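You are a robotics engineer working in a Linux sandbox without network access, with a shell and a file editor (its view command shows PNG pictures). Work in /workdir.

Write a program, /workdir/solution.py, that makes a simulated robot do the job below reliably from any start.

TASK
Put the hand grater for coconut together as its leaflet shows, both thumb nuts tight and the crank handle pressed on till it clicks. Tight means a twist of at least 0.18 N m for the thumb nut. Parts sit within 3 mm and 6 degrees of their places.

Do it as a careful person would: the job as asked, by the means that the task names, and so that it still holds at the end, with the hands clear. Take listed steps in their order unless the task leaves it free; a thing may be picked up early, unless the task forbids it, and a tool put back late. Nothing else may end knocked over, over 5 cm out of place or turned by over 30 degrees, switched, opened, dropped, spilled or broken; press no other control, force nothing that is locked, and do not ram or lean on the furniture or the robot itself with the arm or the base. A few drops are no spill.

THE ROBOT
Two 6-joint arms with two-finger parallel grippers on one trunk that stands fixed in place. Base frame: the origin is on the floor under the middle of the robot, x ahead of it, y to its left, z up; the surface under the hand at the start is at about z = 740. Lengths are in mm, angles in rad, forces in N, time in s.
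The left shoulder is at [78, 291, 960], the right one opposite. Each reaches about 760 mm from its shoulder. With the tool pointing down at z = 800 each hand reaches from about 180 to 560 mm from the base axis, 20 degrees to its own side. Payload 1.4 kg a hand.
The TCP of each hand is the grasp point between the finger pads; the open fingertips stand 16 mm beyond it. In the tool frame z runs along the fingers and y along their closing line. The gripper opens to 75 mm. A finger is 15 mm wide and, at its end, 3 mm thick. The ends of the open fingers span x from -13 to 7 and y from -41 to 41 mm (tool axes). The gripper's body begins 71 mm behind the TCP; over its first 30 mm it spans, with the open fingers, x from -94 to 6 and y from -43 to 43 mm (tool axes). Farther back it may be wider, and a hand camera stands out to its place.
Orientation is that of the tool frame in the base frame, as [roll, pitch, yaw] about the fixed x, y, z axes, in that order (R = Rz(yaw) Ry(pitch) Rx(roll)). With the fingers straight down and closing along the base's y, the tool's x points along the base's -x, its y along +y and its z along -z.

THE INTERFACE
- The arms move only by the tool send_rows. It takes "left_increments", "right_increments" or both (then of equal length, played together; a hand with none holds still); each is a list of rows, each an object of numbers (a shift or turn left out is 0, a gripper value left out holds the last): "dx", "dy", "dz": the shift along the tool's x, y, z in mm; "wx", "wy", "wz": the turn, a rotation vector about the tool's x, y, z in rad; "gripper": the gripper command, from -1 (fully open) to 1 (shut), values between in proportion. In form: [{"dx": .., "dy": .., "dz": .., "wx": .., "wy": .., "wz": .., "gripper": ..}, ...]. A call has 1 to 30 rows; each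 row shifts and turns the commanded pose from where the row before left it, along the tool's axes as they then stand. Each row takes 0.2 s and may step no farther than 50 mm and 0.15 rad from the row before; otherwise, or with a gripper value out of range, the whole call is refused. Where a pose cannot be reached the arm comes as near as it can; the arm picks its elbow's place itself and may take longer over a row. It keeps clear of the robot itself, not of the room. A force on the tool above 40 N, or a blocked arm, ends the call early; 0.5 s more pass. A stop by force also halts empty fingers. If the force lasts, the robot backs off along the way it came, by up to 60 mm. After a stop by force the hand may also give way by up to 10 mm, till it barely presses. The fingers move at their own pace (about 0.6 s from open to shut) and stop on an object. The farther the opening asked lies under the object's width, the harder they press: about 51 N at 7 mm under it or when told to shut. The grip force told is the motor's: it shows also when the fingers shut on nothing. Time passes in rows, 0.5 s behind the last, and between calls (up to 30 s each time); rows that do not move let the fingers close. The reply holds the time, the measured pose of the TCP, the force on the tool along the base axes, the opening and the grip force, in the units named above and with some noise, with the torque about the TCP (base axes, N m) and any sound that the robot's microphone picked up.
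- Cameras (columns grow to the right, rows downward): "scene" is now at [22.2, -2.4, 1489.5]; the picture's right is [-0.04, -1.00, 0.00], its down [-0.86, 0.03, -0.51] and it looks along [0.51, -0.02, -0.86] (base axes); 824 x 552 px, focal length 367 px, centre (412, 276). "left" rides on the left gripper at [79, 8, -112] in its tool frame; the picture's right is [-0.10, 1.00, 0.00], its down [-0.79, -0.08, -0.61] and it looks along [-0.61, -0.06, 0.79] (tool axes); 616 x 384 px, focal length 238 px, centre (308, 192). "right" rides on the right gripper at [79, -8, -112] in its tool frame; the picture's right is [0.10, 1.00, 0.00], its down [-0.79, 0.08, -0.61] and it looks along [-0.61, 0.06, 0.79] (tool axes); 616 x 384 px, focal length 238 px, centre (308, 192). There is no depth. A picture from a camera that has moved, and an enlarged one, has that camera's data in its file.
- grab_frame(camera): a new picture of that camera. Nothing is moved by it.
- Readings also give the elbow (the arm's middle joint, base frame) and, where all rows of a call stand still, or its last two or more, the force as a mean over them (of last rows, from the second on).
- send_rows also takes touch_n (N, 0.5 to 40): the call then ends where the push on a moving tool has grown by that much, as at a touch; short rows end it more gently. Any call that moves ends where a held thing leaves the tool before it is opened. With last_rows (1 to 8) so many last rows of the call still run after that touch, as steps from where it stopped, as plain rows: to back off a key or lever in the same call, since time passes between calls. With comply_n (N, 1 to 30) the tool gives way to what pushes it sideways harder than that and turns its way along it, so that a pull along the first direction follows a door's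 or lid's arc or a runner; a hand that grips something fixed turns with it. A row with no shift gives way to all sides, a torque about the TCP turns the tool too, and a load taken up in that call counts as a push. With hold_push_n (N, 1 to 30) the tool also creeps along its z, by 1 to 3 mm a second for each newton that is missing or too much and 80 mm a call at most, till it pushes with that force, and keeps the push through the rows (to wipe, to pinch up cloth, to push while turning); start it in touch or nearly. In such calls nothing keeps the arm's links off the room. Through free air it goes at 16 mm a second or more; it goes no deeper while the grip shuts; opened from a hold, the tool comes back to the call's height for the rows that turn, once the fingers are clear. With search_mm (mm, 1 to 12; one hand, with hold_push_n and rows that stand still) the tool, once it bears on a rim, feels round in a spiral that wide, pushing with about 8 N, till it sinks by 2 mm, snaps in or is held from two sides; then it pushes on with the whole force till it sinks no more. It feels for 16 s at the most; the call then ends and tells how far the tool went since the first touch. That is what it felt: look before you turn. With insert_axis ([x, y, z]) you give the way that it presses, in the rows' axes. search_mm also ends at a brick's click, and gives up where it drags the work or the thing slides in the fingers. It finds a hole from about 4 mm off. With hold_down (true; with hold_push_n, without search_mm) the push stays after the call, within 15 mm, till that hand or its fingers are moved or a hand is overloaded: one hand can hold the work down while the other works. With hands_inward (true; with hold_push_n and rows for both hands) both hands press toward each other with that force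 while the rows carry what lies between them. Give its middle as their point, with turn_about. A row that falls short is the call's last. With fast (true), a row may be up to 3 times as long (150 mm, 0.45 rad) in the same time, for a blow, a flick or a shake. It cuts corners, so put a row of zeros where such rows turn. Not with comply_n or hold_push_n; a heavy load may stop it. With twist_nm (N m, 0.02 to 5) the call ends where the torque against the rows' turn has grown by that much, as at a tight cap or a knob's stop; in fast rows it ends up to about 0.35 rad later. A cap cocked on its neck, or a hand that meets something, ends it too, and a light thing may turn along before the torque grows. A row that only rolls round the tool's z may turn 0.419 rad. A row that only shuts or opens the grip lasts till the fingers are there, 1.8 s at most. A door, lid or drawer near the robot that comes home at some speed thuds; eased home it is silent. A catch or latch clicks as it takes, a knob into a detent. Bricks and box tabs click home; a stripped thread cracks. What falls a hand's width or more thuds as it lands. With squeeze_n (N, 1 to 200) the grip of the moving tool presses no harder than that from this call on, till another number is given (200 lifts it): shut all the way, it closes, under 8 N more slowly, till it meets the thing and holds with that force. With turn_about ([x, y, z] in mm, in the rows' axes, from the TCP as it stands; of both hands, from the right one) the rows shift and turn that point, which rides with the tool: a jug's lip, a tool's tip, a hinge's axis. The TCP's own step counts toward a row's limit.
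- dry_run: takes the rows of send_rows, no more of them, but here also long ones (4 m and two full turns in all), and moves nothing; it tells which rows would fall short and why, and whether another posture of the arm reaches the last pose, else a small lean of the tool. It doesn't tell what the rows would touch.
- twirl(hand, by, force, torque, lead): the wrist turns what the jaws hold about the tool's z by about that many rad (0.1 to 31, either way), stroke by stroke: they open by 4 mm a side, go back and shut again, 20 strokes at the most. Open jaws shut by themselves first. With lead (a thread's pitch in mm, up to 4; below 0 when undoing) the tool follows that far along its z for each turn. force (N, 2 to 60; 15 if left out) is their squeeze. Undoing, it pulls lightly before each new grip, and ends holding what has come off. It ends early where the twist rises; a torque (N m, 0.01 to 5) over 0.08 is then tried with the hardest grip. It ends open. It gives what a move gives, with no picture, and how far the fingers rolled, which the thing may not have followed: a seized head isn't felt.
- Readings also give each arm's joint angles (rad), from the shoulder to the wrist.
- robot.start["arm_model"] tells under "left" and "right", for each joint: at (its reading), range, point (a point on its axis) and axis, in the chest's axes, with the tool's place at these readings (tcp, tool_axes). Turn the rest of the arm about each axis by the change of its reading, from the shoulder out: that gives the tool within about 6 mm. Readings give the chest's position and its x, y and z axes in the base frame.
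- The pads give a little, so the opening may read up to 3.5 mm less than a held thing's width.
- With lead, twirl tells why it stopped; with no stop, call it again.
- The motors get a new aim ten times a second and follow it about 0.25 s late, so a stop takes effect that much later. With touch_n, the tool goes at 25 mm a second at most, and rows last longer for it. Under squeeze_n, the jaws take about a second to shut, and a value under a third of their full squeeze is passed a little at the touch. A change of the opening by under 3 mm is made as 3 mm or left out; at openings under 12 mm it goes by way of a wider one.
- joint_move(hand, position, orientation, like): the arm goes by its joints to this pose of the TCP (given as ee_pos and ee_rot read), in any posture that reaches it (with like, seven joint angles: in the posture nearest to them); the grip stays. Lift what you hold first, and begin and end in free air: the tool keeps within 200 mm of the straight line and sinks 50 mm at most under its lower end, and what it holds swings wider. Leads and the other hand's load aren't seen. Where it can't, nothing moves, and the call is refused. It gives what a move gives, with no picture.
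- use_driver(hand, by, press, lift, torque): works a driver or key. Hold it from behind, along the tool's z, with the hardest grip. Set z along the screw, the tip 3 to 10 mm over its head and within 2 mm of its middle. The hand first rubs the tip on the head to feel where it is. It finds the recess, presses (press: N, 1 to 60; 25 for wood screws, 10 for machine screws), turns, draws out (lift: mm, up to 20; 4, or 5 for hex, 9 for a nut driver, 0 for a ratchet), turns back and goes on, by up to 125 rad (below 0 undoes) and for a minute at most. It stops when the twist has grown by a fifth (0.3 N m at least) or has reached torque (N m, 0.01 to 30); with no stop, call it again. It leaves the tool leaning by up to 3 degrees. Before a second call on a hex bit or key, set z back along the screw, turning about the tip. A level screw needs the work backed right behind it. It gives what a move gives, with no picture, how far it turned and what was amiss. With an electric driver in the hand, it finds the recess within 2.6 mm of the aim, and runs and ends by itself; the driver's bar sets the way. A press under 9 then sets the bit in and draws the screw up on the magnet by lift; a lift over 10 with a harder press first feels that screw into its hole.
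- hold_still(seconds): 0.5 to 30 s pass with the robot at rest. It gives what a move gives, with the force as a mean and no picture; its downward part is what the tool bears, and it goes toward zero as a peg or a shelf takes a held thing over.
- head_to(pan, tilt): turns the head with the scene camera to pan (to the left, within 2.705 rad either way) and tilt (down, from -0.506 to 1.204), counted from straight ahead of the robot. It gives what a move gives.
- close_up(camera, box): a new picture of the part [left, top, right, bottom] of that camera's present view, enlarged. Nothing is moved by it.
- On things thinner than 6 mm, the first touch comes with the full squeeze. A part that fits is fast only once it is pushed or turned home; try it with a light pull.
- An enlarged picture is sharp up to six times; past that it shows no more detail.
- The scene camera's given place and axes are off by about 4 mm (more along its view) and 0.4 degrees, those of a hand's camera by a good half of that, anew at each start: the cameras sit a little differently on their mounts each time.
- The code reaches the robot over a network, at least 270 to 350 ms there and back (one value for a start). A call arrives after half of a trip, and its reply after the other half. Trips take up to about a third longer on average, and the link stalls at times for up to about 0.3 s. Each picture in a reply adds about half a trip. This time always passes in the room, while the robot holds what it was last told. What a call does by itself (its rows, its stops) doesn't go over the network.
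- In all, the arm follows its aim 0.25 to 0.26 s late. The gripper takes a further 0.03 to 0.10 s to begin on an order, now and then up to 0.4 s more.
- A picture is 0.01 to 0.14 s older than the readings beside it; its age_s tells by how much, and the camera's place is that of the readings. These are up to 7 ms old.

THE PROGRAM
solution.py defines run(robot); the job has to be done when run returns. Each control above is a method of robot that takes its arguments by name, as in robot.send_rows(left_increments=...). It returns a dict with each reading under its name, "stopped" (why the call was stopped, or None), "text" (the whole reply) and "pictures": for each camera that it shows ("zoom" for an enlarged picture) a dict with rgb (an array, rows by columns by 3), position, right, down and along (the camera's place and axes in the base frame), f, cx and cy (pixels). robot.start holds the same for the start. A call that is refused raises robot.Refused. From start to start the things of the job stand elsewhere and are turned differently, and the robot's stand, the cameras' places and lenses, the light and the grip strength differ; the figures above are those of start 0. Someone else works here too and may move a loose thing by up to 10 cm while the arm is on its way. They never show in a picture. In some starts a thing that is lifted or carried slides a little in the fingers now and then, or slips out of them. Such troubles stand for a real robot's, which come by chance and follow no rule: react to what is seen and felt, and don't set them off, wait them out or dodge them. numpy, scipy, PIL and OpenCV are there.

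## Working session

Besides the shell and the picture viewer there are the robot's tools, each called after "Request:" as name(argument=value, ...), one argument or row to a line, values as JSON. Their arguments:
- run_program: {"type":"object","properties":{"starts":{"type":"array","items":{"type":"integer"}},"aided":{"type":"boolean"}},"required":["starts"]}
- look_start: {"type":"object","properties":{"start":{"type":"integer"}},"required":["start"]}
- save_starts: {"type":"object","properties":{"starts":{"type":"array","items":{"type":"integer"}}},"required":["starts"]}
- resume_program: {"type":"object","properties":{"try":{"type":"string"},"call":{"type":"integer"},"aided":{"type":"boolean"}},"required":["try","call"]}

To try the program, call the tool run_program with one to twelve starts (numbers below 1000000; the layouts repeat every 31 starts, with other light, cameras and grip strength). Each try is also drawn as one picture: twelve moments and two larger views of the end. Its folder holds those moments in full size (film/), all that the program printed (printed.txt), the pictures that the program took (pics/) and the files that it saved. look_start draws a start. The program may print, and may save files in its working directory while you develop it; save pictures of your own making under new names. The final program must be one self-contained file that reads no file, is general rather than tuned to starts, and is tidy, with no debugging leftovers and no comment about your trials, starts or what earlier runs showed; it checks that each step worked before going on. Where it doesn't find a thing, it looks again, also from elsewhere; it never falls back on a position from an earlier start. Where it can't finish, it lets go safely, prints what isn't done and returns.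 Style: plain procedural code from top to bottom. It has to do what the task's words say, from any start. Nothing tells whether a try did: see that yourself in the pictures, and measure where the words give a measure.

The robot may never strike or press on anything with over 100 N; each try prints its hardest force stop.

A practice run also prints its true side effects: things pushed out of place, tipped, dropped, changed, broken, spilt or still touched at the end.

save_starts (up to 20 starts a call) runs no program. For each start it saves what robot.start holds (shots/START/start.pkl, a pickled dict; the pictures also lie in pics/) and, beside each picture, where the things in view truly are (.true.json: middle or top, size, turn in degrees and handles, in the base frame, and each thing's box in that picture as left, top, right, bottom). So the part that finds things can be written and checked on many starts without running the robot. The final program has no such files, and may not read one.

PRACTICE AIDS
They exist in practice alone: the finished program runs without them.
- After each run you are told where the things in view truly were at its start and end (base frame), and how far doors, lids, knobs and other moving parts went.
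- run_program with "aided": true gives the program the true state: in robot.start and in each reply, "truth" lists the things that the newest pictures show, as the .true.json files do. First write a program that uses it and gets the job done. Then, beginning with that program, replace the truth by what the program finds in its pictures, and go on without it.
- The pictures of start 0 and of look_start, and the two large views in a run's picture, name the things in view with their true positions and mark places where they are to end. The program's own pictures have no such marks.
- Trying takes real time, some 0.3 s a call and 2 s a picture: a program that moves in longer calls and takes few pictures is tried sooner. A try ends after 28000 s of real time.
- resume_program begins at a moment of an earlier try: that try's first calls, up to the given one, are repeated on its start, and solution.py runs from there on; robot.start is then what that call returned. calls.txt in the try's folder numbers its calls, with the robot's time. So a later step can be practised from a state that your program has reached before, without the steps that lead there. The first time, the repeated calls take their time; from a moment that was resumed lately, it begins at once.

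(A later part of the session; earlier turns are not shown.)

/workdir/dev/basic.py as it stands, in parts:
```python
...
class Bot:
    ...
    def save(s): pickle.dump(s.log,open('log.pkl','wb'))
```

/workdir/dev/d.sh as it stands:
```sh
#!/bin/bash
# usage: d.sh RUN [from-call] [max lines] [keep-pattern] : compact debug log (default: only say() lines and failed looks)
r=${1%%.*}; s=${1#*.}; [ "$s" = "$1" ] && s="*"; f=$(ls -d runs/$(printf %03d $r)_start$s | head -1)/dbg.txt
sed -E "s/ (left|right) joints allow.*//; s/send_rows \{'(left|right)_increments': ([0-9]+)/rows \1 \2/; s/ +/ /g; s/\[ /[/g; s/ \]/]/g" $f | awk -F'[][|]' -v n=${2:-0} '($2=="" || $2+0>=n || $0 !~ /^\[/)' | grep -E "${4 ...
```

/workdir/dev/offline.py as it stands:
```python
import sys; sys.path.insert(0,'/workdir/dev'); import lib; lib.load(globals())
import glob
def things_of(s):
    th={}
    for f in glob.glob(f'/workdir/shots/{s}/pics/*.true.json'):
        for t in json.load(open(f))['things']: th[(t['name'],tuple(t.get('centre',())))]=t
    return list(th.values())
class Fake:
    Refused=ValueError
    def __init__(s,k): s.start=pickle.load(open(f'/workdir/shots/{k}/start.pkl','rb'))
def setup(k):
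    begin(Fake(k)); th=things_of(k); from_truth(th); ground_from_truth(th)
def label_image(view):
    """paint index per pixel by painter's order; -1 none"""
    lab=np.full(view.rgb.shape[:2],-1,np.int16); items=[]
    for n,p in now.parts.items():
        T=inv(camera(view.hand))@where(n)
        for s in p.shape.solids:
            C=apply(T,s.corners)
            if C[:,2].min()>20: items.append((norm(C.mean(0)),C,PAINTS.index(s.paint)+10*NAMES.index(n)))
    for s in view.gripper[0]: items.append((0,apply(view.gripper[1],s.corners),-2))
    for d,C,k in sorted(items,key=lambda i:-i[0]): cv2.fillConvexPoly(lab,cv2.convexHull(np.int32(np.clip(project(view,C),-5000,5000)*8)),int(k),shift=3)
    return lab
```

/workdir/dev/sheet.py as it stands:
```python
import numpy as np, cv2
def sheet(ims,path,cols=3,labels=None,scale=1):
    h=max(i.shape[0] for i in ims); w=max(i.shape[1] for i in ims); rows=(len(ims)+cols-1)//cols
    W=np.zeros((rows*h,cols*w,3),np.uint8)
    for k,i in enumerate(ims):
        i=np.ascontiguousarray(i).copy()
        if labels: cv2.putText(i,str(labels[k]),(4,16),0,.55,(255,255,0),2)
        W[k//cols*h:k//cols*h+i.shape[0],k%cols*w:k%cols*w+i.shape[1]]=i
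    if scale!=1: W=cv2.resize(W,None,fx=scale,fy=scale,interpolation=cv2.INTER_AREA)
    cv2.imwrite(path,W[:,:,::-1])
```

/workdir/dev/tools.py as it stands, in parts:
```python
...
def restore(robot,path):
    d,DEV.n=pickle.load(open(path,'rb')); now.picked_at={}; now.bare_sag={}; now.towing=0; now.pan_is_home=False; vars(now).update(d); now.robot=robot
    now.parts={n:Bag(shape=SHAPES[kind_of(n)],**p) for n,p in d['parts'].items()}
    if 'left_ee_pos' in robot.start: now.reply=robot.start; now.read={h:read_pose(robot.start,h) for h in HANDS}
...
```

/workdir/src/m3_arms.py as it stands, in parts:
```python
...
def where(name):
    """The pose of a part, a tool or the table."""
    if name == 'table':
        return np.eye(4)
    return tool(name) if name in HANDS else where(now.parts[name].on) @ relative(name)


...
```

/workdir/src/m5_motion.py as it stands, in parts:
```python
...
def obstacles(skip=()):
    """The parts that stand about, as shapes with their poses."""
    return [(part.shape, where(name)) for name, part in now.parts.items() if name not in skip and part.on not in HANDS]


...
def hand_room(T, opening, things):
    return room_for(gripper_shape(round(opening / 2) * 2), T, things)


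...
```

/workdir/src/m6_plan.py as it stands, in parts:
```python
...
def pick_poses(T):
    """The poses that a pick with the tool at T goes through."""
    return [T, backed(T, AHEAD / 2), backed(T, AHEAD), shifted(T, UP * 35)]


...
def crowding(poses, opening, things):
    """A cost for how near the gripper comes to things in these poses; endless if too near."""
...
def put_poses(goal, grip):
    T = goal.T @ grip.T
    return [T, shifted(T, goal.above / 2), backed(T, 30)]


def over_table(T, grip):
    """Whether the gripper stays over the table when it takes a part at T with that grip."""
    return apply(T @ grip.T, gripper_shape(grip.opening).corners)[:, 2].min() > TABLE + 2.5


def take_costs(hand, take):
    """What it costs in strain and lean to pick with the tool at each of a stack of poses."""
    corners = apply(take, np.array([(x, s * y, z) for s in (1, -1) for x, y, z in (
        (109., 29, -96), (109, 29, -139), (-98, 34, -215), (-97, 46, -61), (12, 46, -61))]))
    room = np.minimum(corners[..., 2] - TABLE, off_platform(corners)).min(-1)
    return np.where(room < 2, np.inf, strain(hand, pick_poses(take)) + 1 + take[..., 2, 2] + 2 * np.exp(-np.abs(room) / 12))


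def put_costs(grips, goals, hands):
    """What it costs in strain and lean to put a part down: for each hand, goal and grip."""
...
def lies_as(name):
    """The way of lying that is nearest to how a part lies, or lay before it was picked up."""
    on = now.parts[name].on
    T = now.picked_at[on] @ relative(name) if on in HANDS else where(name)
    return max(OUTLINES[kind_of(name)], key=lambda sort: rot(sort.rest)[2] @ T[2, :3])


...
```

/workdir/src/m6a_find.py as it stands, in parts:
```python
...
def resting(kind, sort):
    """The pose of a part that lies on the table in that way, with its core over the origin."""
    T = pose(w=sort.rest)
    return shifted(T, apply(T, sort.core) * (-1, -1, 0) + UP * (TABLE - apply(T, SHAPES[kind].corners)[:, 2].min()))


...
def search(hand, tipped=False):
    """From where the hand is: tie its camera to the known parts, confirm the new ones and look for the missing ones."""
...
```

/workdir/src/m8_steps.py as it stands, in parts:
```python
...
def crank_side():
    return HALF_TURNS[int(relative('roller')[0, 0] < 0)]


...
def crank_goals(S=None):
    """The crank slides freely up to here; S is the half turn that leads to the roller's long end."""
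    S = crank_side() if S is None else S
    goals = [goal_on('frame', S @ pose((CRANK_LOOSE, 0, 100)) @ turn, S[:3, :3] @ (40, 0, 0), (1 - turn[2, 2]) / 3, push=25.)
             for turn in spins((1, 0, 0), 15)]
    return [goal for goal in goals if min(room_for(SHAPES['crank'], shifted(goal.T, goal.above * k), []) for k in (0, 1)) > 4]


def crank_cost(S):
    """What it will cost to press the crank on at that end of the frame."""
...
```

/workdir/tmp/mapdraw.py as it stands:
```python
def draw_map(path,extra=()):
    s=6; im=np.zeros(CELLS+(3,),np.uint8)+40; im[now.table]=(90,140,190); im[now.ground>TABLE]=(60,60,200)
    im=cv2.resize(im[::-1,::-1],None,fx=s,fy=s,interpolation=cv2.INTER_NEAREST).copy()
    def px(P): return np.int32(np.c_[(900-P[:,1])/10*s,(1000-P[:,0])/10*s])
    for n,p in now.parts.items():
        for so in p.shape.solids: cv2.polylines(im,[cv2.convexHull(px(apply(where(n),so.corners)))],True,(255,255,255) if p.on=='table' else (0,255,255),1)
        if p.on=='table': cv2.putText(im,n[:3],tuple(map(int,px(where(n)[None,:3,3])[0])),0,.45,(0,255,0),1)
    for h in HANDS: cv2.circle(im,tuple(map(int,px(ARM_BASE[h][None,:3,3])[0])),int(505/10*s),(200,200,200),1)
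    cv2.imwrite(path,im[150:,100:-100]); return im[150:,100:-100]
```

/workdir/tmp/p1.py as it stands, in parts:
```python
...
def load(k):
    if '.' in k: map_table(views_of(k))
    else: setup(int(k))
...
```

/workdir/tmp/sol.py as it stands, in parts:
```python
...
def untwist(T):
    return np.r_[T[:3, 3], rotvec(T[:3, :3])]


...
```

```bash
cd /workdir; cat dev/ov1.py; ls runs/048_start43/ov | sed -n 1,200p | tr '\n' ' '; dev/d.sh 48.43 100 70
```

```text
"""python dev/ov1.py RUN n [scale] [names to refit]: overlay of a saved view; refitted parts in magenta"""
exec(open('/workdir/dev/dims.py').read())
r_,_,s_=sys.argv[1].partition("."); run=glob.glob(f"/workdir/runs/{int(r_):03d}_start{s_ or chr(42)}")[0]; ims=[]
for n in sys.argv[2].split(','):
    v=load_view(f'{run}/ov/{int(n):04d}.pkl'); s=float(sys.argv[3]) if len(sys.argv)>3 else 1.5
    im=cv2.resize(v.rgb,None,fx=s,fy=s,interpolation=cv2.INTER_CUBIC)
    for name,(on,W) in v.parts.items():
        T=inv(v.C)@W; col=(0,255,255); cov=covers(v,name)
        if any(name.startswith(a) for a in sys.argv[4:]):
            f=match(v,SHAPES[kind_of(name)],T,spread(3,.05),cov)
            if f: d=untwist(inv(T)@f.T); print(n,name,d[:3],d[3:]/DEG,f'q {f.quality:.2f} painted {f.painted:.2f}'); T=f.T; col=(255,0,255)
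        for x,y in (edge_points(v,SHAPES[kind_of(name)],T,cov,spacing=5/s).u+.5)*s-.5: cv2.circle(im,(int(round(x)),int(round(y))),1 if s>=2 else 0,col,-1)
    ims.append(im)
sheet(ims,'/workdir/tmp/a.png',min(2,len(ims)))
0003.jpg 0003.pkl 0023.jpg 0023.pkl 0038.jpg 0038.pkl 0046.jpg 0046.pkl 0059.jpg 0059.pkl 0061.jpg 0061.pkl 0063.jpg 0063.pkl 0065.jpg 0065.pkl 0068.jpg 0068.pkl 0072.jpg 0072.pkl 0074.jpg 0074.pkl 0077.jpg 0077.pkl 0079.jpg 0079.pkl 0081.jpg 0081.pkl 0086.jpg 0086.pkl 0089.jpg 0089.pkl 0091.jpg 0091.pkl 0093.jpg 0093.pkl 0095.jpg 0095.pkl 0097.jpg 0097.pkl 0099.jpg 0099.pkl 0101.jpg 0101.pkl 0105.jpg 0105.pkl 0107.jpg 0107.pkl 0109.jpg 0109.pkl 0111.jpg 0111.pkl 0113.jpg 0113.pkl 0115.jpg 0115.pkl 0117.jpg 0117.pkl 0119.jpg 0119.pkl 0122.jpg 0122.pkl 0128.jpg 0128.pkl 0133.jpg 0133.pkl 0135.jpg 0135.pkl 0140.jpg 0140.pkl 0142.jpg 0142.pkl 0147.jpg 0147.pkl 0149.jpg 0149.pkl 0154.jpg 0154.pkl 0156.jpg 0156.pkl 0161.jpg 0161.pkl 0163.jpg 0163.pkl 0168.jpg 0168.pkl 0170.jpg 0170.pkl [101|154] advance 0 1.5 [0.68 -1.69 0.04] [-0.3 -0.27 0.19]
[105|158] nudge left 0.8294328539963433 [0. 8.57 20.04 1.98 1.98 -0.44]
[109|169] pan before [-3.94 42.7 22.36 1.54 0.69 0.53]
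[111|173] look left ('pan', 'frame') ok=False f=343 1.5s corr 2.2mm 0.22deg fra 270/78/83/1.8 hop 134/85/67/1.3 pan 348/56/98/1.6! nut1 46/81/65/1.0
[111|173] pan [-3.94 42.71 22.42 1.55 0.69 0.51] friction 2.0 tip [-0.06 7.28 27.79]
[113|178] pan [-0.31 12.41 20.44 1.93 0.03 0.6] friction 1.4 tip [-0.72 6.7 28.84]
[115|183] pan [0.57 -2.66 17.89 -0.05 -0.01 0.63] friction 1.4 tip [-1.86 -0.46 28.93]
[117|187] pan [0.96 2.64 18.1 0.05 0.01 0.67] friction 0.8 tip [-3.53 -0.86 28.13]
[119|192] pan [-0.66 0.59 17.89 -0.02 -0.01 0.78] friction 0.9 tip [-2.28 0.17 28.78]
[122|196] pan after [-0.71 -0.53 17.62 -0.57 0.02 0.76]
[123|199] TROUBLE pan the pan is not in the middle 
[126|203] nudge left 0.8083317534957053 [0. 7.35 20.09 2.03 2.03 -0.36]
[128|206] look left ('pan', 'frame') ok=False f=306 1.6s corr 1.3mm 0.07deg fra 605/76/96/1.3 hop 149/76/100/0.4 pan 283/52/100/1.4!
[128|206] TROUBLE pan the left camera does not find the pan 
[133|215] nudge left 0.80238244394027 [0. 7.35 20.09 2.03 2.03 -0.36]
[135|221] look left ('pan', 'frame') ok=False f=306 1.6s corr 1.8mm 0.26deg fra 593/74/96/1.1 hop 162/77/100/0.4 pan 274/46/100/1.1!
[135|221] TROUBLE pan the left camera does not find the pan 
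[140|230] nudge left 0.7996612166695449 [0. 8.57 20.04 1.98 1.98 -0.44]
[142|236] look left ('pan', 'frame') ok=False f=305 1.5s corr 2.0mm 0.45deg fra 590/74/94/1.1 hop 172/74/100/0.5 pan 269/54/99/0.9!
[142|236] TROUBLE pan the left camera does not find the pan 
[147|245] nudge left 1.0382039405429602 [0. 8.57 20.04 1.98 1.98 -0.44]
[149|252] look left ('pan', 'frame') ok=False f=305 1.4s corr 1.7mm 0.53deg fra 587/71/94/1.3 hop 170/76/99/1.9 pan 308/53/99/2.8! nut1 14/72/57/0.9
[149|252] TROUBLE pan the left camera does not find the pan 
[154|261] nudge left 1.2057506405071172 [0. 8.57 20.04 1.98 1.98 -0.44]
[156|268] look left ('pan', 'frame') ok=False f=306 1.8s corr 1.7mm 0.51deg fra 594/72/94/0.9 hop 171/74/100/0.6 pan 312/53/94/3.3! nut1 12/80/67/0.8
[156|268] TROUBLE pan the left camera does not find the pan 
[161|276] nudge left 1.3265056047541477 [0. 8.57 20.04 1.98 1.98 -0.44]
[163|283] look left ('pan', 'frame') ok=False f=306 1.4s corr 1.2mm 0.56deg fra 594/70/95/1.2 hop 178/75/99/1.7 pan 308/50/97/3.7! nut1 13/72/54/0.8
[163|283] TROUBLE pan the left camera does not find the pan 
[168|292] nudge left 1.4533192530564036 [0. 7.35 20.09 2.03 2.03 -0.36]
[170|298] look left ('pan', 'frame') ok=False f=306 1.4s corr 0.9mm 0.34deg fra 600/74/95/0.9 hop 173/75/99/0.6 pan 317/49/93/3.6!
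[170|298] TROUBLE pan the left camera does not find the pan 
[170|298] GIVE UP Traceback (most recent call last):
 File "/workdir/src/m9_run.py", line 130, in run
 persist(step, name)
 ~~~~~~~^^^^^^^^^^^^
 File "<string>", line 3, in persist
 File "/workdir/src/m9_run.py", line 86, in persist
 raise Trouble(f'the {name} could not be fitted')
<run_path>.Trouble: the pan could not be fitted
```

```bash
cd /workdir; python dev/ov1.py 48.43 119,122,128,135 1.3
```

```text
(no output)
```

View /workdir/tmp/a.png

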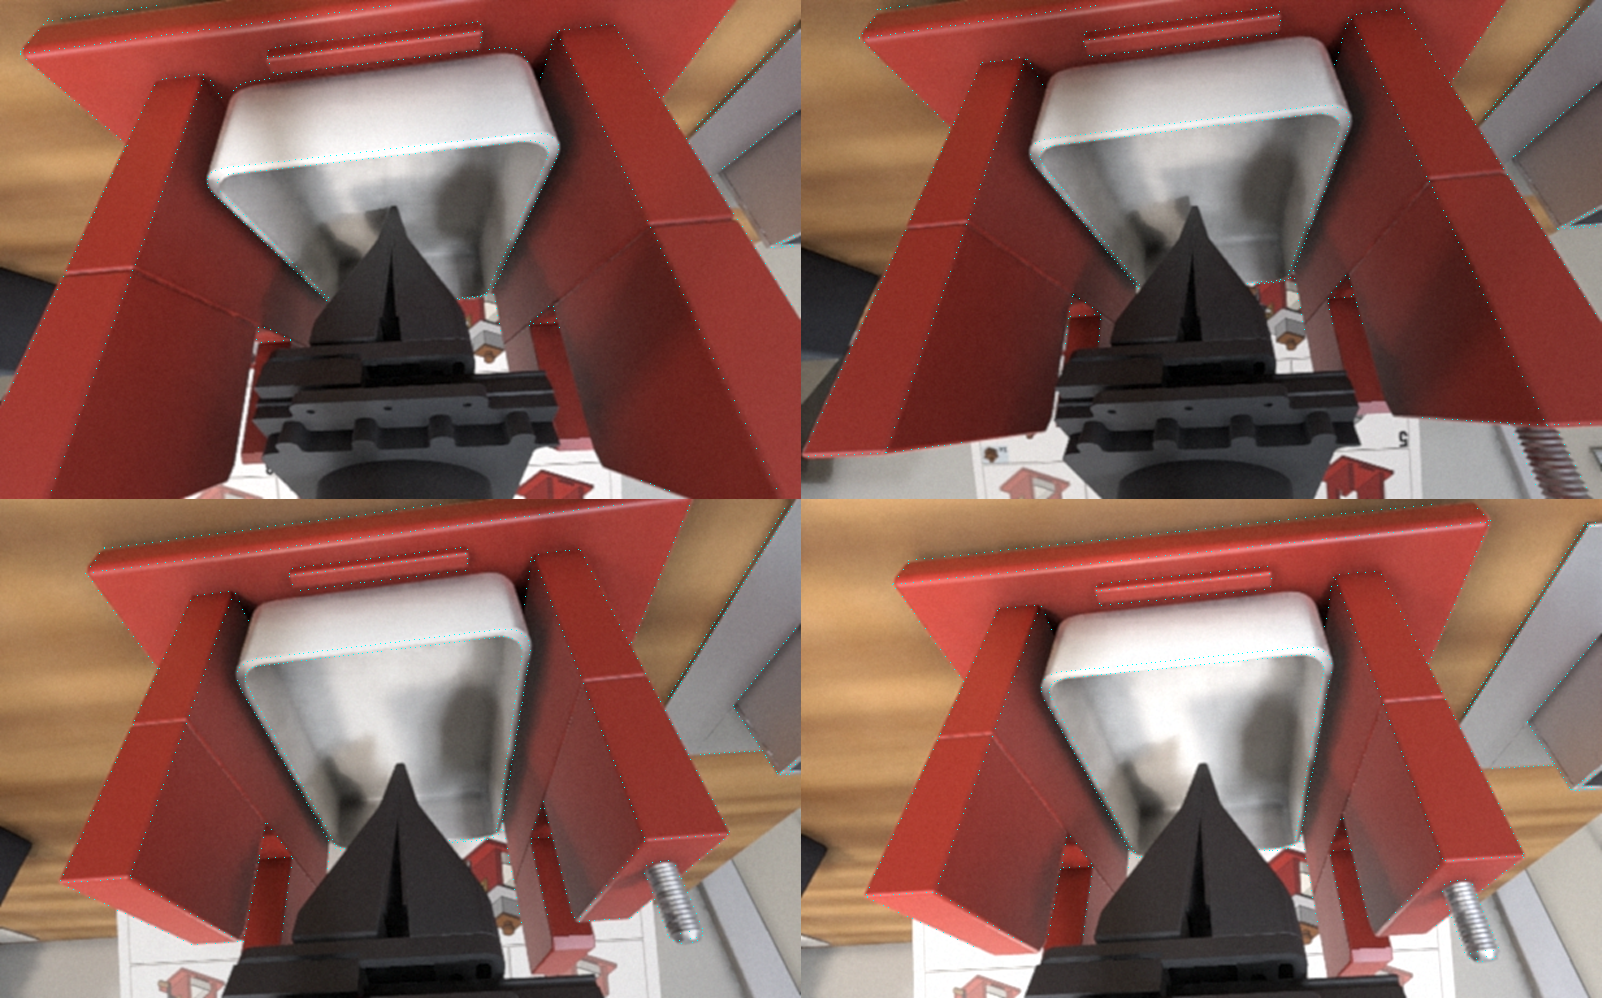

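```bash
cd /workdir; grep -h "ok=False" runs/04[2-8]*/dbg.txt | python -c "
import sys,re,collections
c=collections.Counter()
for l in sys.stdin:
    m=re.search(r'look (\w+) \((.*?)\) ok',l)
    names=[n.strip(\" '\") for n in m.group(2).split(',') if n.strip()]
    for n in names:
        key={'frame':'fra','hopper':'hop','pan':'pan','roller':'rol','crank':'cra','pusher':'pus'}.get(n, n[:3]+n[-1])
        k=re.search(key+r' (\d+)/(\d+)/(\d+)/([\d.]+)(!?)',l)
        if not k: c[(n,'none')]+=1
        elif k.group(5): c[(n.split()[0],'q%d'%(int(k.group(2))//5*5),'p%d'%(int(k.group(3))//20*20), 's>5' if float(k.group(4))>5.4 else '')]+=1
for k in sorted(c): print(k,c[k])
"; dev/d.sh 48.38 0 200 "TOW|tow |MOVE|PLAN|TROUBLE|DONE" | cut -c1-220 | head -90
```

```text
('block', 'q10', 'p0', '') 6
('block', 'q15', 'p0', '') 3
('block', 'q20', 'p0', '') 4
('block', 'q25', 'p0', '') 2
('block', 'q35', 'p0', '') 2
('block', 'q5', 'p0', '') 1
('block', 'q50', 'p40', '') 1
('block', 'q50', 'p60', '') 1
('block', 'q80', 'p0', '') 1
('crank', 'q25', 'p20', '') 1
('crank', 'q25', 'p40', '') 1
('crank', 'q30', 'p60', '') 1
('frame', 'none') 1
('frame', 'q25', 'p0', '') 1
('frame', 'q25', 'p20', '') 2
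('frame', 'q25', 'p40', '') 1
('frame', 'q30', 'p40', '') 1
('frame', 'q35', 'p40', '') 1
('hopper', 'q20', 'p40', '') 2
('hopper', 'q30', 'p40', '') 1
('nut', 'q15', 'p0', '') 2
('nut', 'q20', 'p0', '') 1
('nut', 'q25', 'p0', '') 3
('nut', 'q30', 'p0', '') 1
('nut', 'q35', 'p0', '') 2
('nut', 'q40', 'p40', '') 1
('nut 2', 'none') 6
('pan', 'q15', 'p20', '') 1
('pan', 'q15', 'p40', '') 1
('pan', 'q20', 'p20', '') 2
('pan', 'q20', 'p40', '') 1
('pan', 'q20', 'p80', '') 1
('pan', 'q30', 'p80', '') 1
('pan', 'q35', 'p0', '') 8
('pan', 'q35', 'p60', '') 1
('pan', 'q40', 'p0', '') 1
('pan', 'q40', 'p40', '') 1
('pan', 'q40', 'p80', '') 1
('pan', 'q45', 'p100', '') 1
('pan', 'q45', 'p60', '') 1
('pan', 'q45', 'p80', '') 2
('pan', 'q50', 'p0', '') 1
('pan', 'q50', 'p100', '') 1
('pan', 'q50', 'p60', '') 1
('pan', 'q50', 'p80', '') 4
('pan', 'q55', 'p0', '') 1
('pan', 'q55', 'p80', '') 3
('pusher', 'q20', 'p100', '') 3
('pusher', 'q25', 'p100', '') 1
('pusher', 'q35', 'p100', '') 2
[52|71] DONE parts
[52|71] TOW right [-195. 45. 0.] ['hopper', 'pan', 'block 1', 'roller'] [60. 51.29 110.47 1.7 1.7 -0.79] 1.5 666.5217598995425 466.73931265477
[52|71] MOVE hopper left 2.87 [1.97 0. 35.65 3.13 0. -0.27] [500. 360. 2.79]
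[74|108] TOW right [-150. 15. 0.] ['block 1', 'roller'] [60. 51.29 110.47 1.7 1.7 -0.79] 1.3 666.328029800528 518.5513559088182
[74|108] MOVE block 1 left 1.02 [-0. -16. 33. 2.22 -2.22 -0.] [320. 240. -2.09]
[95|146] TOW right [-150. 15. 0.] ['roller'] [60. 51.29 110.47 1.7 1.7 -0.79] 1.3 666.7492693278691 519.0035007973906
[95|146] MOVE roller left 3.67 [0.07 0. -0.52 0. 2.88 0.] [420. -60. -0.35]
[116|181] TOW right [-150. 15. 0.] [] [60. 51.29 110.47 1.7 1.7 -0.79] 1.3 667.0100809752065 519.2393258751131
[127|208] tow [-3.47 2.59 0.] 4.000000000000002 [0. 0. 3.27 2.28 -1.76 -0.08] ([625.0, 97.0, 812.0], -39.0, 0)
[128|210] tow [-8.81 2.9 0.] 5.95417514031213 [0. 0. 3.71 2.24 -1.59 -0.76] ([621.0, 96.0, 812.0], -40.0, 0)
[129|211] tow [-14.89 2.35 0.] 7.713696729824082 [0. 0. 1.97 1.79 -1.02 -1.03] ([615.0, 95.0, 812.0], -41.0, 0)
[130|212] tow [-23.34 1.81 0.] 9.3915113680333 [0. 0. 2.6 1.76 -0.96 -1.27] ([607.0, 94.0, 812.0], -41.0, 0)
[131|214] tow [-32.58 1.42 0.] 10.788762358783265 [0. 0. 2.83 1.48 -0.53 -1.01] ([599.0, 93.0, 812.0], -41.0, 0)
[132|215] tow [-41.64 1.64 0.] 12.089819324020688 [0. 0. 2.35 1.36 -0.4 -1.14] ([590.0, 93.0, 812.0], -41.0, 0)
[133|216] tow [-53.91 1.94 0.] 13.407171464485463 [0. 0. 2.35 1.19 -0.12 -1.19] ([578.0, 93.0, 812.0], -41.0, 0)
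[134|217] tow [-66.5 2.41 0.] 14.34098303584757 [0. 0. 1.84 1.05 0.11 -1.06] ([566.0, 94.0, 812.0], -41.0, 0)
[135|218] tow [-79.69 3.27 0.] 15.237363984211393 [0. 0. 2.42 1.17 0.08 -1.3] ([553.0, 95.0, 812.0], -42.0, 0)
[136|220] tow [-94.2 5.06 0.] 16.05658795611197 [0. 0. 1.59 1.03 0.4 -1.32] ([539.0, 97.0, 812.0], -42.0, 0)
[137|221] tow [-110.33 7.21 0.] 16.703812043387526 [0. 0. 2.43 1.03 0.42 -1.37] ([523.0, 100.0, 812.0], -42.0, 0)
[141|226] TOW right [-45. 30. 0.] [] [60. 51.53 110.71 1.82 1.82 -0.66] 1.7 569.2771968014657 517.0850000978137
[151|245] tow [-5.42 5.46 0.] 4.000000000000002 [0. 0. 3.21 0.69 -0.11 -0.82] ([519.0, 100.0, 812.0], -43.0, 0)
[152|246] tow [-8.86 7.58 0.] 5.49555919755844 [0. 0. 3.05 0.79 -0.08 -2.06] ([516.0, 100.0, 812.0], -45.0, 0)
[153|248] tow [-11.63 9.7 0.] 7.410200301778595 [0. 0. 3.4 0.96 -0.04 -2.63] ([514.0, 100.0, 812.0], -45.0, 0)
[154|249] tow [-15.1 12.2 0.] 9.393534696740375 [0. 0. 2.75 1.07 0.09 -3.57] ([511.0, 100.0, 812.0], -47.0, 0)
[155|250] tow [-18.86 14.19 0.] 11.282480016172551 [0. 0. 2.89 1.06 0.27 -4.21] ([508.0, 101.0, 812.0], -47.0, 0)
[156|252] tow [-20.32 12.37 0.] 13.172710019734552 [0. 0. 0.32 0.26 -0.04 -5.65] ([503.0, 103.0, 812.0], -48.0, 0)
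[160|256] TOW left [-30. 0. 0.] [] [60. 48.27 113. 1.93 -1.93 0.52] 0.7 554.2662796985585 526.2478209488463
[171|284] tow [-6.09 -0.97 0.] 4.0 [0. 0. 1.97 0.44 -1.53 -1.25] ([499.0, 103.0, 812.0], -49.0, 0)
[172|285] tow [-11.69 -1.53 0.] 5.669177693761339 [0. 0. 1.44 0.49 -1.32 -1.64] ([494.0, 103.0, 812.0], -49.0, 0)
[173|286] tow [-18.04 -1.89 0.] 7.400537146977813 [0. 0. 0.89 0.83 -1.03 -1.43] ([488.0, 102.0, 812.0], -49.0, 0)
[174|287] tow [-21.96 -1.34 0.] 8.849616125633455 [0. 0. 0.52 0.63 -0.66 -1.6] ([484.0, 103.0, 812.0], -49.0, 0)
[175|288] tow [-22.36 -1.43 0.] 9.827762395276487 [0. 0. 0.03 0.6 -0.51 -1.65] ([484.0, 103.0, 812.0], -49.0, 0)
[179|293] PLAN pan right 1.89 [1.97 63.7 29.35 3.13 0. 0.27] [0. 44.27 26.4 -0.14 0. -0.]
[234|408] DONE pan
[234|408] DONE frame
[234|408] PLAN block 1 left 0.36 [0. 12. 33. 2.22 -2.22 0.] [60. 0. 82. 0. 0. 3.14]
[263|464] DONE block 1
[263|464] PLAN block 2 left 1.22 [0. 12.12 33.68 2.03 -2.03 0.36] [-60. 0. 82. 0. 0. -0.]
[291|515] DONE block 2
[291|515] TOW left [-60. 30. 0.] ['nut 2'] [60. 48.71 113.53 1.7 -1.7 0.79] 2.0 537.0541977941181 470.25665548552894
[291|515] MOVE nut 2 right 1.94 [0.52 -1.93 21. 2.49 -1.91 0.] [240. 100. 0.]
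[313|562] DONE frame
[313|562] PLAN roller left 2.94 [0.07 0. -0.52 0. 2.88 0.] [0. 0. 100. 0. 0. 3.14]
[344|622] DONE roller
[344|622] PLAN hopper left 0.44 [1.88 0. 35.32 3.09 0. -0.55] [0. 0. 128. 0. 0. 0.]
[374|675] DONE hopper
[374|675] PLAN nut 1 right 1.37 [-1.67 -0.45 20. -0.34 2.6 0.09] [60. 55. 137. -0. -0. -1.83]
[452|932] DONE nut 1
[452|932] PLAN nut 2 left 1.61 [0. 1.73 20. 1.93 1.93 -0.52] [-60. -55. 137. 0. 0. -1.05]
[577|1277] DONE nut 2
[577|1277] TROUBLE crank no grip takes the crank to its place 
[580|1290] TROUBLE crank no grip takes the crank to its place 
[580|1290] TROUBLE crank no grip takes the crank to its place 
[580|1290] TROUBLE crank no grip takes the crank to its place 
[580|1290] TROUBLE crank no grip takes the crank to its place 
[580|1290] TROUBLE crank no grip takes the crank to its place 
[580|1290] TROUBLE crank no grip takes the crank to its place 
[580|1290] TROUBLE crank no grip takes the crank to its place 
```

```bash
cd /workdir; cat tmp/r1.py; cat dev/lib.py; sed -n 1,200p tmp/p1.py
```

```text
import sys; sys.path.insert(0,'/workdir/dev'); import lib; lib.load(globals())
def say(*a): pass
restore(Bag(start={}),'runs/045_start33/ck243.pkl')
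p=choose('block 2',block_goals()); print(p.hand,p.cost)
d=pickle.load(open('runs/045_start33/ov/0252.pkl','rb')); now.read['left']=d['read']
note('block 2','left',inv(p.grip.T),spread(1,.01))
goal=aim('left',p.goal,p.goal.above); hand='left'
base=arm_errors(hand)[0]; things=obstacles()
def room(T): return hand_room(T,23,things), room_for(SHAPES['block'],T@relative('block 2'),things)
print(untwist(tool(hand)),room(tool(hand)),joints(inv(base)@tool(hand))/DEG); print(untwist(goal),room(goal),joints(inv(base)@goal)/DEG)
first,last=joints(inv(base)@tool(hand)),joints(inv(base)@goal); top=max(goal[2,3],tool(hand)[2,3])
for h in (0,30,60,100,150,200):
  for inward in (0,70,150):
    stops=[first,last]
    for T in (tool(hand),goal):
        tw=unit((base[:3,3]-T[:3,3])*(1,1,0)); stops.insert(-1,within_reach(hand,shifted(T,UP*(top+h-T[2,3])+tw*inward)))
    print(h,inward,[ (round(min(min(room(base@chain(q))) for q in np.linspace(a,b,int(np.abs(b-a).max()/.04)+2)),1)) for a,b in zip(stops,stops[1:])], [np.round((base@chain(q))[:3,3]) for q in stops[1:3]])
t=time.time(); legs=route('left',goal,23); print(time.time()-t,[(np.round(l[-1][:3,3]),min(min(room(T)) for T in l)) for l in legs])
"""dev loader: exec the modules into the caller's globals"""
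import glob,sys,pickle,json,time
sys.path.insert(0,'/workdir/dev')
def source(upto='z'):
    return [(f,open(f).read()) for f in sorted(glob.glob('/workdir/src/m*.py')) if f.split('/')[-1][:len(upto)]<=upto]
def load(g,upto='z'):
    for f,s in source(upto): exec(compile(s,f,'exec'),g)
    exec(compile(open('/workdir/dev/tools.py').read(),'/workdir/dev/tools.py','exec'),g)
"""python tmp/p1.py K,K | RUN.START,... [map]: virtual planner from truth layouts or from a run's first checkpoint"""
import sys,glob
exec(open('/workdir/dev/sv.py').read())
exec(open('/workdir/tmp/mapdraw.py').read())
def say(*a): pass
LOG=[]; IMS=[]
def move(name,plan): note(name,'table',plan.goal.T,spread(.1,.001)); LOG.append(f'({name[:3]} {plan.hand[0]}{plan.cost:.0f})')
def tow(hand,grip,shift,force):
    a=farthest_stud(0); now.parts['frame'].pose=shifted(now.parts['frame'].pose,shift); LOG.append(f'TOW {hand[0]}{np.arccos(-grip.T[2,2])/DEG:.0f} {shift[0]:.0f},{shift[1]:.0f} {a:.0f}>{farthest_stud(0):.0f}')
def pick(hand,name,grip): pass
def virtual(name,goals):
    try: p=fetch(name,goals)
    except Trouble as e: LOG.append(name[:2]+' FAIL'); return
    note(name,'frame',inv(where('frame'))@p.goal.T,spread(.1,.001)); LOG.append(f'{name[:2]} {p.hand[0]}{p.cost:.1f}'+(f'/{np.arccos(-p.grip.T[2,2])/DEG:.0f}' if name[:2] in('nu','ho') else '')+(f'/p{abs(np.arcsin(p.goal.pose[2,1]))/DEG:.0f}' if name=='pan' else '')); return p
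def seat(name,goals,*a): virtual(name,goals)
def lay_pan(): virtual('pan',pan_goals)
def centre_pan():
    p=nudge_plan([where('pan'), where('frame') @ pan_home()]); LOG.append('n'+(f'{p.hand[0]}{p.cost:.1f}' if p else 'FAIL')); note('pan','frame',pan_home(),spread(.1,.001)); now.pan_is_home=True
exec(open('/workdir/tmp/m1.py').read().split("exec(open('/workdir/dev/dims.py').read())")[1].split('def ortho')[0])
exec(open('/workdir/dev/dims.py').read().split('import glob')[1].split('def covers')[0])
def load(k):
    if '.' in k: map_table(views_of(k))
    else: setup(int(k))
def whole():
    try:
        for n,step in STEPS[1:]:
            if 'nut' in n:
                if virtual(n,nut_goals):
                    p=stroke_plan(n) or make_way(n,lambda:stroke_plan(n)) or stroke_plan(n); LOG.append(f'[{p.hand[0]}{np.arccos(-p.grip.T[2,2])/DEG:.0f}/{p.first-p.last}]' if p else '[FAIL]')
            elif n=='crank':
                if pusher_in_way(crank_side()): move_aside('pusher', crank_zone(crank_side()))
                virtual(n,crank_goals)
            else: step(n)
            if n=='roller':
                LOG.append(f'<{farthest_stud(0):.0f}>')
                if 'map' in sys.argv: IMS.append(draw_map('tmp/a.png'))
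    except Trouble as e: LOG.append('FAIL '+str(e))
if __name__=='__main__':
  for k in sys.argv[1].split(','):
    t0=time.time(); LOG.clear(); load(k)
    if 'map' in sys.argv: IMS.append(draw_map('tmp/a.png'))
    whole()
    print(k,*LOG,'%.0fs'%(time.time()-t0),flush=True)
  if IMS: cv2.imwrite('tmp/a.png',np.vstack([np.hstack(IMS[i:i+2]) for i in range(0,len(IMS),2)]))
```

```bash
cd /workdir; cat > tmp/r2.py <<'E'
import sys; sys.path.insert(0,'/workdir/dev'); import lib; lib.load(globals())
exec(open('/workdir/tmp/mapdraw.py').read())
def say(*a): pass
restore(Bag(start={}),'runs/048_start38/ck577.pkl')
for n in now.parts: print(n, now.parts[n].on, np.round(untwist(where(n)),2))
print('side', crank_side()[0,0], [crank_cost(S) for S in HALF_TURNS])
goals=crank_goals(); grips=GRIPS['crank']
costs=put_costs(grips,goals,HANDS); print(len(goals), np.sort(costs,axis=None)[:10])
things=obstacles(['crank'])
for i in np.argsort(costs,axis=None)[:12]:
    h,k,g=np.unravel_index(i,costs.shape)
    if costs[h,k,g]<np.inf: print(HANDS[h],k,g,costs[h,k,g],[hand_room(T,grips[g].loose,things) for T in put_poses(goals[k],grips[g])], over_table(resting('crank', lies_as('crank')), grips[g]))
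take=where('crank')@np.array([g.T for g in grips])
for h in HANDS: print(h,np.round(take_costs(h,take),1))
print(np.round([crowding(pick_poses(take[g])[:3], grips[g].opening, obstacles()) for g in range(len(grips))],1))
draw_map('tmp/a.png')
E
python tmp/r2.py
```

```text
hopper frame [477.06 108.89 868.98  -0.01  -0.01   2.33]
pan frame [477.73 108.69 757.67   0.    -0.01   2.33]
block 1 frame [436.63 153.19 822.25   0.01  -0.    -0.82]
block 2 frame [519.29  65.29 822.06  -0.01  -0.01   2.33]
nut 1 frame [396.85 115.48 870.85  -0.01  -0.01   2.32]
nut 2 frame [559.68 102.55 871.3   -0.01  -0.01   2.32]
frame table [478.7  109.44 740.13  -0.    -0.01   2.32]
roller frame [476.72 108.85 840.39   0.01   0.    -0.82]
pusher table [674.28 -93.88 739.89  -0.01  -0.     0.64]
crank table [ 555.54 -150.87  753.18    1.45   -0.6    -0.62]
side -1.0 [np.float64(2.037189749028308), np.float64(2.098998875011114)]
24 [0.45 0.47 0.5  0.5  0.52 0.57 0.58 0.58 0.63 0.64]
right 21 13 0.4485530377817594 [np.float64(-0.6398812499342057), np.float64(9.53841410225736), np.float64(12.619896330523943)] False
right 22 14 0.47173291322361693 [np.float64(-5.939987072702991), np.float64(9.380769404701955), np.float64(11.827081607032953)] False
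right 21 14 0.4966571013872852 [np.float64(-0.06181896399471043), np.float64(9.514351021269022), np.float64(12.439037355083855)] False
right 22 15 0.5038541057629091 [np.float64(-5.93998707270265), np.float64(8.027967824588401), np.float64(10.233464498463434)] False
right 20 12 0.5186306767207093 [np.float64(4.42201470903899), np.float64(10.929183663632898), np.float64(12.46489115876534)] False
right 22 13 0.5671777800773717 [np.float64(-4.628910981184077), np.float64(9.493890819587023), np.float64(12.69431186204538)] False
right 21 12 0.5785646049384109 [np.float64(0.29458449245947804), np.float64(10.883822701904176), np.float64(14.97519320764431)] False
right 23 15 0.5824078293043056 [np.float64(-5.939987072702934), np.float64(7.946744254289343), np.float64(8.881903628644693)] False
right 23 16 0.6316318460922834 [np.float64(-5.939987072703104), np.float64(7.532184957927086), np.float64(8.277002169658147)] False
right 23 14 0.6369264869405079 [np.float64(-5.939987072702877), np.float64(9.21987298323791), np.float64(10.505563791900586)] False
right 20 11 0.6699259461112476 [np.float64(4.589212625794744), np.float64(12.887464789620132), np.float64(15.459141233811806)] False
right 20 13 0.682191650490877 [np.float64(6.808203357698854), np.float64(9.72198839035216), np.float64(15.090236335737728)] False
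left [inf inf inf inf inf inf inf inf inf inf inf inf inf inf inf inf inf inf inf inf inf inf inf inf inf inf inf inf inf inf inf inf inf inf inf inf inf inf inf inf inf inf inf inf inf inf inf inf inf
 inf inf inf inf inf inf inf inf inf inf inf inf inf inf inf]
right [inf inf inf inf inf inf inf inf inf inf inf inf inf inf inf inf inf inf inf inf inf inf inf inf inf inf inf inf inf inf inf inf inf inf inf inf inf inf inf inf inf 0.5 0.3 inf inf inf inf inf inf
 inf inf inf inf inf inf inf inf inf inf inf inf inf inf inf]
[inf inf inf inf inf inf inf inf inf inf inf inf inf inf inf inf inf inf inf inf inf inf inf inf inf inf inf inf inf inf inf inf inf inf inf 0.6 inf inf inf inf inf inf inf 0.7 0.5 inf inf inf inf
 inf inf inf inf inf inf inf inf inf inf inf inf inf inf inf]
```

View /workdir/tmp/a.png

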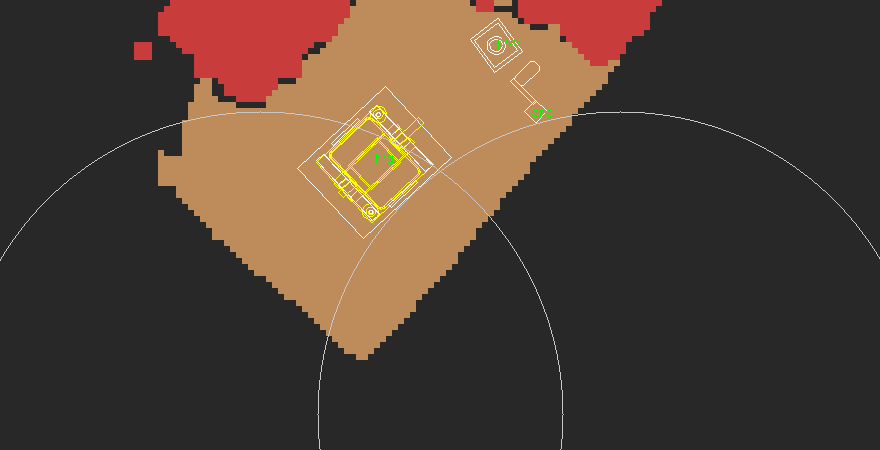

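```bash
cd /workdir; cat dev/sv.py | head -60; sed -n 1,200p dev/tools.py
```

```text
"""offline survey data: SV(k) -> robot replaying run 031"""
exec(open('/workdir/dev/offline.py').read())
STARTS=[0,2,3,4,5,7,8,10,12,13,16,18]
def dec(p): return {**p,'rgb':cv2.imdecode(p['rgb'],1)[...,::-1].copy()}
class SV:
    Refused=ValueError
    def __init__(s,k):
        s.start,s.data=pickle.load(open(f'/workdir/runs/031_start{k}/survey.pkl','rb')); s.n=0
        L=pickle.load(open(f'/workdir/runs/031_start{k}/log.pkl','rb'))
        for e,m in zip(s.data,[a['reply'] for a,b in zip(L,L[1:]) if b['name']=='grab_frame']): e['moved']=m
        s.things=list({(t['name'],tuple(t.get('centre',()))):t for th in [s.start['truth']]+[e['reply'].get('truth') or [] for e in s.data] for t in th}.values())
        s.true=truth_poses(s.things)
    def go(s,hand,i):
        s.e=next(e for e in s.data if e['hand']==hand and e['view']==i); r=s.e['moved']
        now.reply,now.read=r,{h:read_pose(r,h) for h in HANDS}; s.mosaic=None
    def grab_frame(s,camera): s.n+=1; return {**s.e['reply'],'pictures':{camera:dec(s.e['wide'])}}
    def close_up(s,camera,box):
        s.n+=1
        if s.mosaic is None: t=[dec(p)['rgb'] for p in s.e['tiles']]; s.mosaic=np.vstack([np.hstack(t[:2]),np.hstack(t[2:])])
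        w=s.e['wide']; k=616/(box[2]-box[0]); rgb=cv2.resize(s.mosaic[2*box[1]:2*box[3],2*box[0]:2*box[2]],(616,round((box[3]-box[1])*k)),interpolation=cv2.INTER_CUBIC if k>2 else cv2.INTER_AREA)
        return {**s.e['reply'],'pictures':{'zoom':dict(rgb=rgb,f=w['f']*k,cx=(w['cx']-box[0])*k,cy=(w['cy']-box[1])*k)}}
import pickle,json,time,os
from sheet import sheet
np.set_printoptions(precision=2,suppress=True,linewidth=200)
TRUE_NAMES={'grater frame':'frame','catch pan':'pan','bearing block':'block','pinned roller':'roller','feed hopper':'hopper','wooden pusher':'pusher','crank handle':'crank','thumb nut':'nut'}
def truth_poses(things):
    out={};cnt={}
    for t in things:
        k=TRUE_NAMES.get(t['name'])
        if not k or 'centre' not in t: continue
        n=k
        if k in('block','nut'): cnt[k]=cnt.get(k,0)+1; n=f'{k} {cnt[k]}'
        x,y,z=t['centre']; a=t['yaw']*DEG
        if k=='roller': T=pose((x,y,763),(0,0,a+np.pi/2))@pose((-15,0,0))
        elif k=='crank': T=pose((x,y,753.5),(0,0,a-np.pi/2))@pose(w=(88*DEG,0,0))@pose((-34.5,0,27))
        else: T=pose((x,y,740),(0,0,a))
        out[n]=T
    return out
def overlay(view,names=None,scale=1,poses=None):
    im=cv2.resize(view.rgb,None,fx=scale,fy=scale,interpolation=cv2.INTER_CUBIC).copy()
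    for n in names or now.parts:
        T=poses[n] if poses else inv(camera(view.hand))@where(n)
        p=edge_points(view,SHAPES[kind_of(n)],T,covers_in(view,n),spacing=3/scale)
        for x,y in (p.u+.5)*scale-.5: im[int(round(y)),int(round(x))]=(0,255,255)
    return im

def say(*a):
    open('dbg.txt','a').write(f"[{DEV.n}|{now.reply.get('time',0) if hasattr(now,'reply') else 0:.0f}] "+' '.join(str(x) for x in a)+'\n')
DEV=Bag(n=0,log=[],views=0,aided=True)
def brief(r,h):
    return f"pos {np.array(r[h+'_ee_pos'])} F {np.array(r[h+'_ft_force'])} M {np.array(r[h+'_torque'])} w {r[h+'_gripper_width']} g {r[h+'_grasp_force']}"
def wrap_dev():
    g=globals(); call0=g['call']; look0=g['look']
    def call_(name,**a):
        try: r=call0(name,**a)
        except Trouble as e: say('REFUSED',e); raise
        finally: DEV.n+=1
        hs=[h for h in HANDS if h+'_increments' in a or a.get('hand')==h]
        if name not in('grab_frame','close_up'):
            extra=[l for l in r['text'].split('\n') if not any(l.startswith(k) for k in ('left_','right_','time','chest','head'))]
            say(name,{k:(len(v) if k.endswith('increments') else v) for k,v in a.items()},*[brief(r,h) for h in hs if h+'_ee_pos' in r],'STOP '+r['stopped'] if r.get('stopped') else '',*extra)
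        if r.get('truth') and DEV.aided and hasattr(now,'ground'): ground_from_truth(r['truth'],True)
        DEV.log.append(dict(n=DEV.n,name=name,args=a,reply={k:v for k,v in r.items() if k!='pictures'}))
        return r
    def look_(hand,*names,**k):
        C0=tool(hand); t=time.time(); ok=look0(hand,*names,**k); d=gap(C0,tool(hand))
        say(f'look {hand} {names} ok={bool(ok)} f={now.view.f:.0f} {time.time()-t:.1f}s corr {d[0]:.1f}mm {d[1]/DEG:.2f}deg',*[f"{n[:3]}{n[-1] if ' ' in n else ''} {f.count}/{f.quality*100:.0f}/{f.painted*100:.0f}/{f.surprise:.1f}"+('' if f.good else '!') for n,f in now.fits.items() if f])
        keep_view(now.view)
        return ok
    g['call']=call_; g['look']=look_
def keep_view(v):
    os.makedirs('ov',exist_ok=True); cv2.imwrite(f'ov/{DEV.n:04d}.jpg',overlay(v)[...,::-1],[1,90])
    pickle.dump(dict(hand=v.hand,rgb=v.rgb,f=v.f,centre=v.centre,read=now.read[v.hand],opening=opening_of(v.hand),C=camera(v.hand),mount=mount(v.hand),parts={n:(p.on,where(n)) for n,p in now.parts.items()},
        good={n:bool(f and f.good) for n,f in getattr(now,'fits',{}).items()}),open(f'ov/{DEV.n:04d}.pkl','wb'))
def checkpoint(tag=''):
    d={k:v for k,v in vars(now).items() if k not in('robot','view','fits','reply')}
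    d['parts']={n:{k:v for k,v in vars(p).items() if k!='shape'} for n,p in now.parts.items()}
    d['reply']={k:v for k,v in now.reply.items() if k not in('pictures',)}
    pickle.dump((d,DEV.n),open(f'ck{DEV.n}.pkl','wb')); say('CHECKPOINT',DEV.n,tag)
def restore(robot,path):
    d,DEV.n=pickle.load(open(path,'rb')); now.picked_at={}; now.bare_sag={}; now.towing=0; now.pan_is_home=False; vars(now).update(d); now.robot=robot
    now.parts={n:Bag(shape=SHAPES[kind_of(n)],**p) for n,p in d['parts'].items()}
    if 'left_ee_pos' in robot.start: now.reply=robot.start; now.read={h:read_pose(robot.start,h) for h in HANDS}
def from_truth(things):
    for n,T in truth_poses(things).items(): note(n,'table',T,flat_spread(T,1,.015) if n not in('crank','roller') else spread(2,.05))
def rel(n,on='frame'):
    d=untwist(inv(where(on))@where(n)); return np.r_[d[:3],d[3:]/DEG]
def err(h,T):
    S=tool(h); return np.r_[S[:3,3]-T[:3,3],rotvec(S[:3,:3]@T[:3,:3].T)/DEG]

def ground_from_truth(things,keep=False):
    g=now.ground if keep else np.full(CELLS,TABLE); X,Y=np.meshgrid(*[CORNER[i]+CELL*(np.arange(CELLS[i])+.5) for i in (0,1)],indexing='ij')
    for t in things:
        if t['name'] in TRUE_NAMES or 'size' not in t or 'centre' not in t or t['foot_top_z'][0]<700: continue
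        a=t['yaw']*DEG; dx,dy=X-t['centre'][0],Y-t['centre'][1]; u,v=dx*np.cos(a)+dy*np.sin(a),-dx*np.sin(a)+dy*np.cos(a)
        m=(np.abs(u)<t['size'][0]/2+10)&(np.abs(v)<t['size'][1]/2+10); g[m]=np.maximum(g[m],t['foot_top_z'][1])
    now.ground=g
    if not keep: crude_table()
def aided_begin(robot):
    begin(robot); things=robot.start['truth']; from_truth(things); ground_from_truth(things)
def tell_truth():
    for e in DEV.log[::-1]:
        if e['reply'].get('truth'):
            th=e['reply']['truth']; F=[t for t in th if t['name']=='grater frame']
            if not F: continue
            F=F[0]; S=inv(pose((*F['centre'][:2],740),(0,0,F['yaw']*DEG)))
            say('TRUTH frame',F['centre'],F['yaw'],*[f"| {TRUE_NAMES[t['name']]} {apply(S,t['centre'])} y{t['yaw']-F['yaw']:.0f} t{t['tilt']}" for t in th if t['name'] in TRUE_NAMES and 'centre' in t and t is not F and norm(apply(S,t['centre'])[:2])<150 and t['centre'][2]>768]); return
def crude_table():
    now.table=np.zeros(CELLS,np.uint8); P=np.concatenate([apply(where(n),p.shape.corners) for n,p in now.parts.items()]+[[[240,-700,0],[700,-700,0]]])
    cv2.fillConvexPoly(now.table,cv2.convexHull(np.int32((P[:,1::-1]-CORNER[::-1])/CELL)),1); now.table=now.table>0
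def level(T): return np.r_[T[:2, 3], np.arctan2(T[1, 0], T[0, 0])]
def truth_of(name,zmin=800):
    for e in DEV.log[::-1]:
        th=e['reply'].get('truth') or []
        for t in th:
            if t['name']==name and t['centre'][2]>zmin: return t['centre'],t['yaw'],t['tilt']
def sounds(): return [l for l in now.reply['text'].split('\n') if not any(l.startswith(k) for k in ('left_','right_','time','chest','head','left joints','right joints'))]
```

```bash
cd /workdir; cat dev/offline.py; cat > tmp/cal.py <<'E'
import sys,glob,re; sys.path.insert(0,'/workdir/dev'); import lib; lib.load(globals())
cals=[]
for d in sorted(glob.glob('runs/04[2-8]_*')):
    cks=sorted(glob.glob(d+'/ck*.pkl'),key=lambda s:int(re.search(r'ck(\d+)',s).group(1)))
    if len(cks)>3:
        x=pickle.load(open(cks[2],'rb'))[0]['x'][:48].copy(); x[6:12]=0; x[30:36]=0; cals.append(x)
cals=np.array(cals); np.save('tmp/cals.npy',cals); print(len(cals))
for o in (0,24):
    print(np.round(cals[:,o:o+6].mean(0)/DEG,1),np.round(cals[:,o:o+6].std(0)/DEG,1)); print(np.round(cals[:,o+12:o+15].mean(0),1),np.round(cals[:,o+12:o+15].std(0),1))
E
python tmp/cal.py
```

```text
import sys; sys.path.insert(0,'/workdir/dev'); import lib; lib.load(globals())
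import glob
def things_of(s):
    th={}
    for f in glob.glob(f'/workdir/shots/{s}/pics/*.true.json'):
        for t in json.load(open(f))['things']: th[(t['name'],tuple(t.get('centre',())))]=t
    return list(th.values())
class Fake:
    Refused=ValueError
    def __init__(s,k): s.start=pickle.load(open(f'/workdir/shots/{k}/start.pkl','rb'))
def setup(k):
    begin(Fake(k)); th=things_of(k); from_truth(th); ground_from_truth(th)
def label_image(view):
    """paint index per pixel by painter's order; -1 none"""
    lab=np.full(view.rgb.shape[:2],-1,np.int16); items=[]
    for n,p in now.parts.items():
        T=inv(camera(view.hand))@where(n)
        for s in p.shape.solids:
            C=apply(T,s.corners)
            if C[:,2].min()>20: items.append((norm(C.mean(0)),C,PAINTS.index(s.paint)+10*NAMES.index(n)))
    for s in view.gripper[0]: items.append((0,apply(view.gripper[1],s.corners),-2))
    for d,C,k in sorted(items,key=lambda i:-i[0]): cv2.fillConvexPoly(lab,cv2.convexHull(np.int32(np.clip(project(view,C),-5000,5000)*8)),int(k),shift=3)
    return lab
36
[-0.4  0.4  0.1  0.5 -0.2 -0.1] [1.6 0.5 0.6 2.6 1.3 1.7]
[ 4.4  1.2 -0. ] [9.6 9.1 2.6]
[-0.5  0.2 -0.  -0.  -0.5 -0.9] [1.8 0.6 0.9 1.8 1.6 2.7]
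[-3.3  0.7 -1.5] [13.5  8.2  5.2]
```

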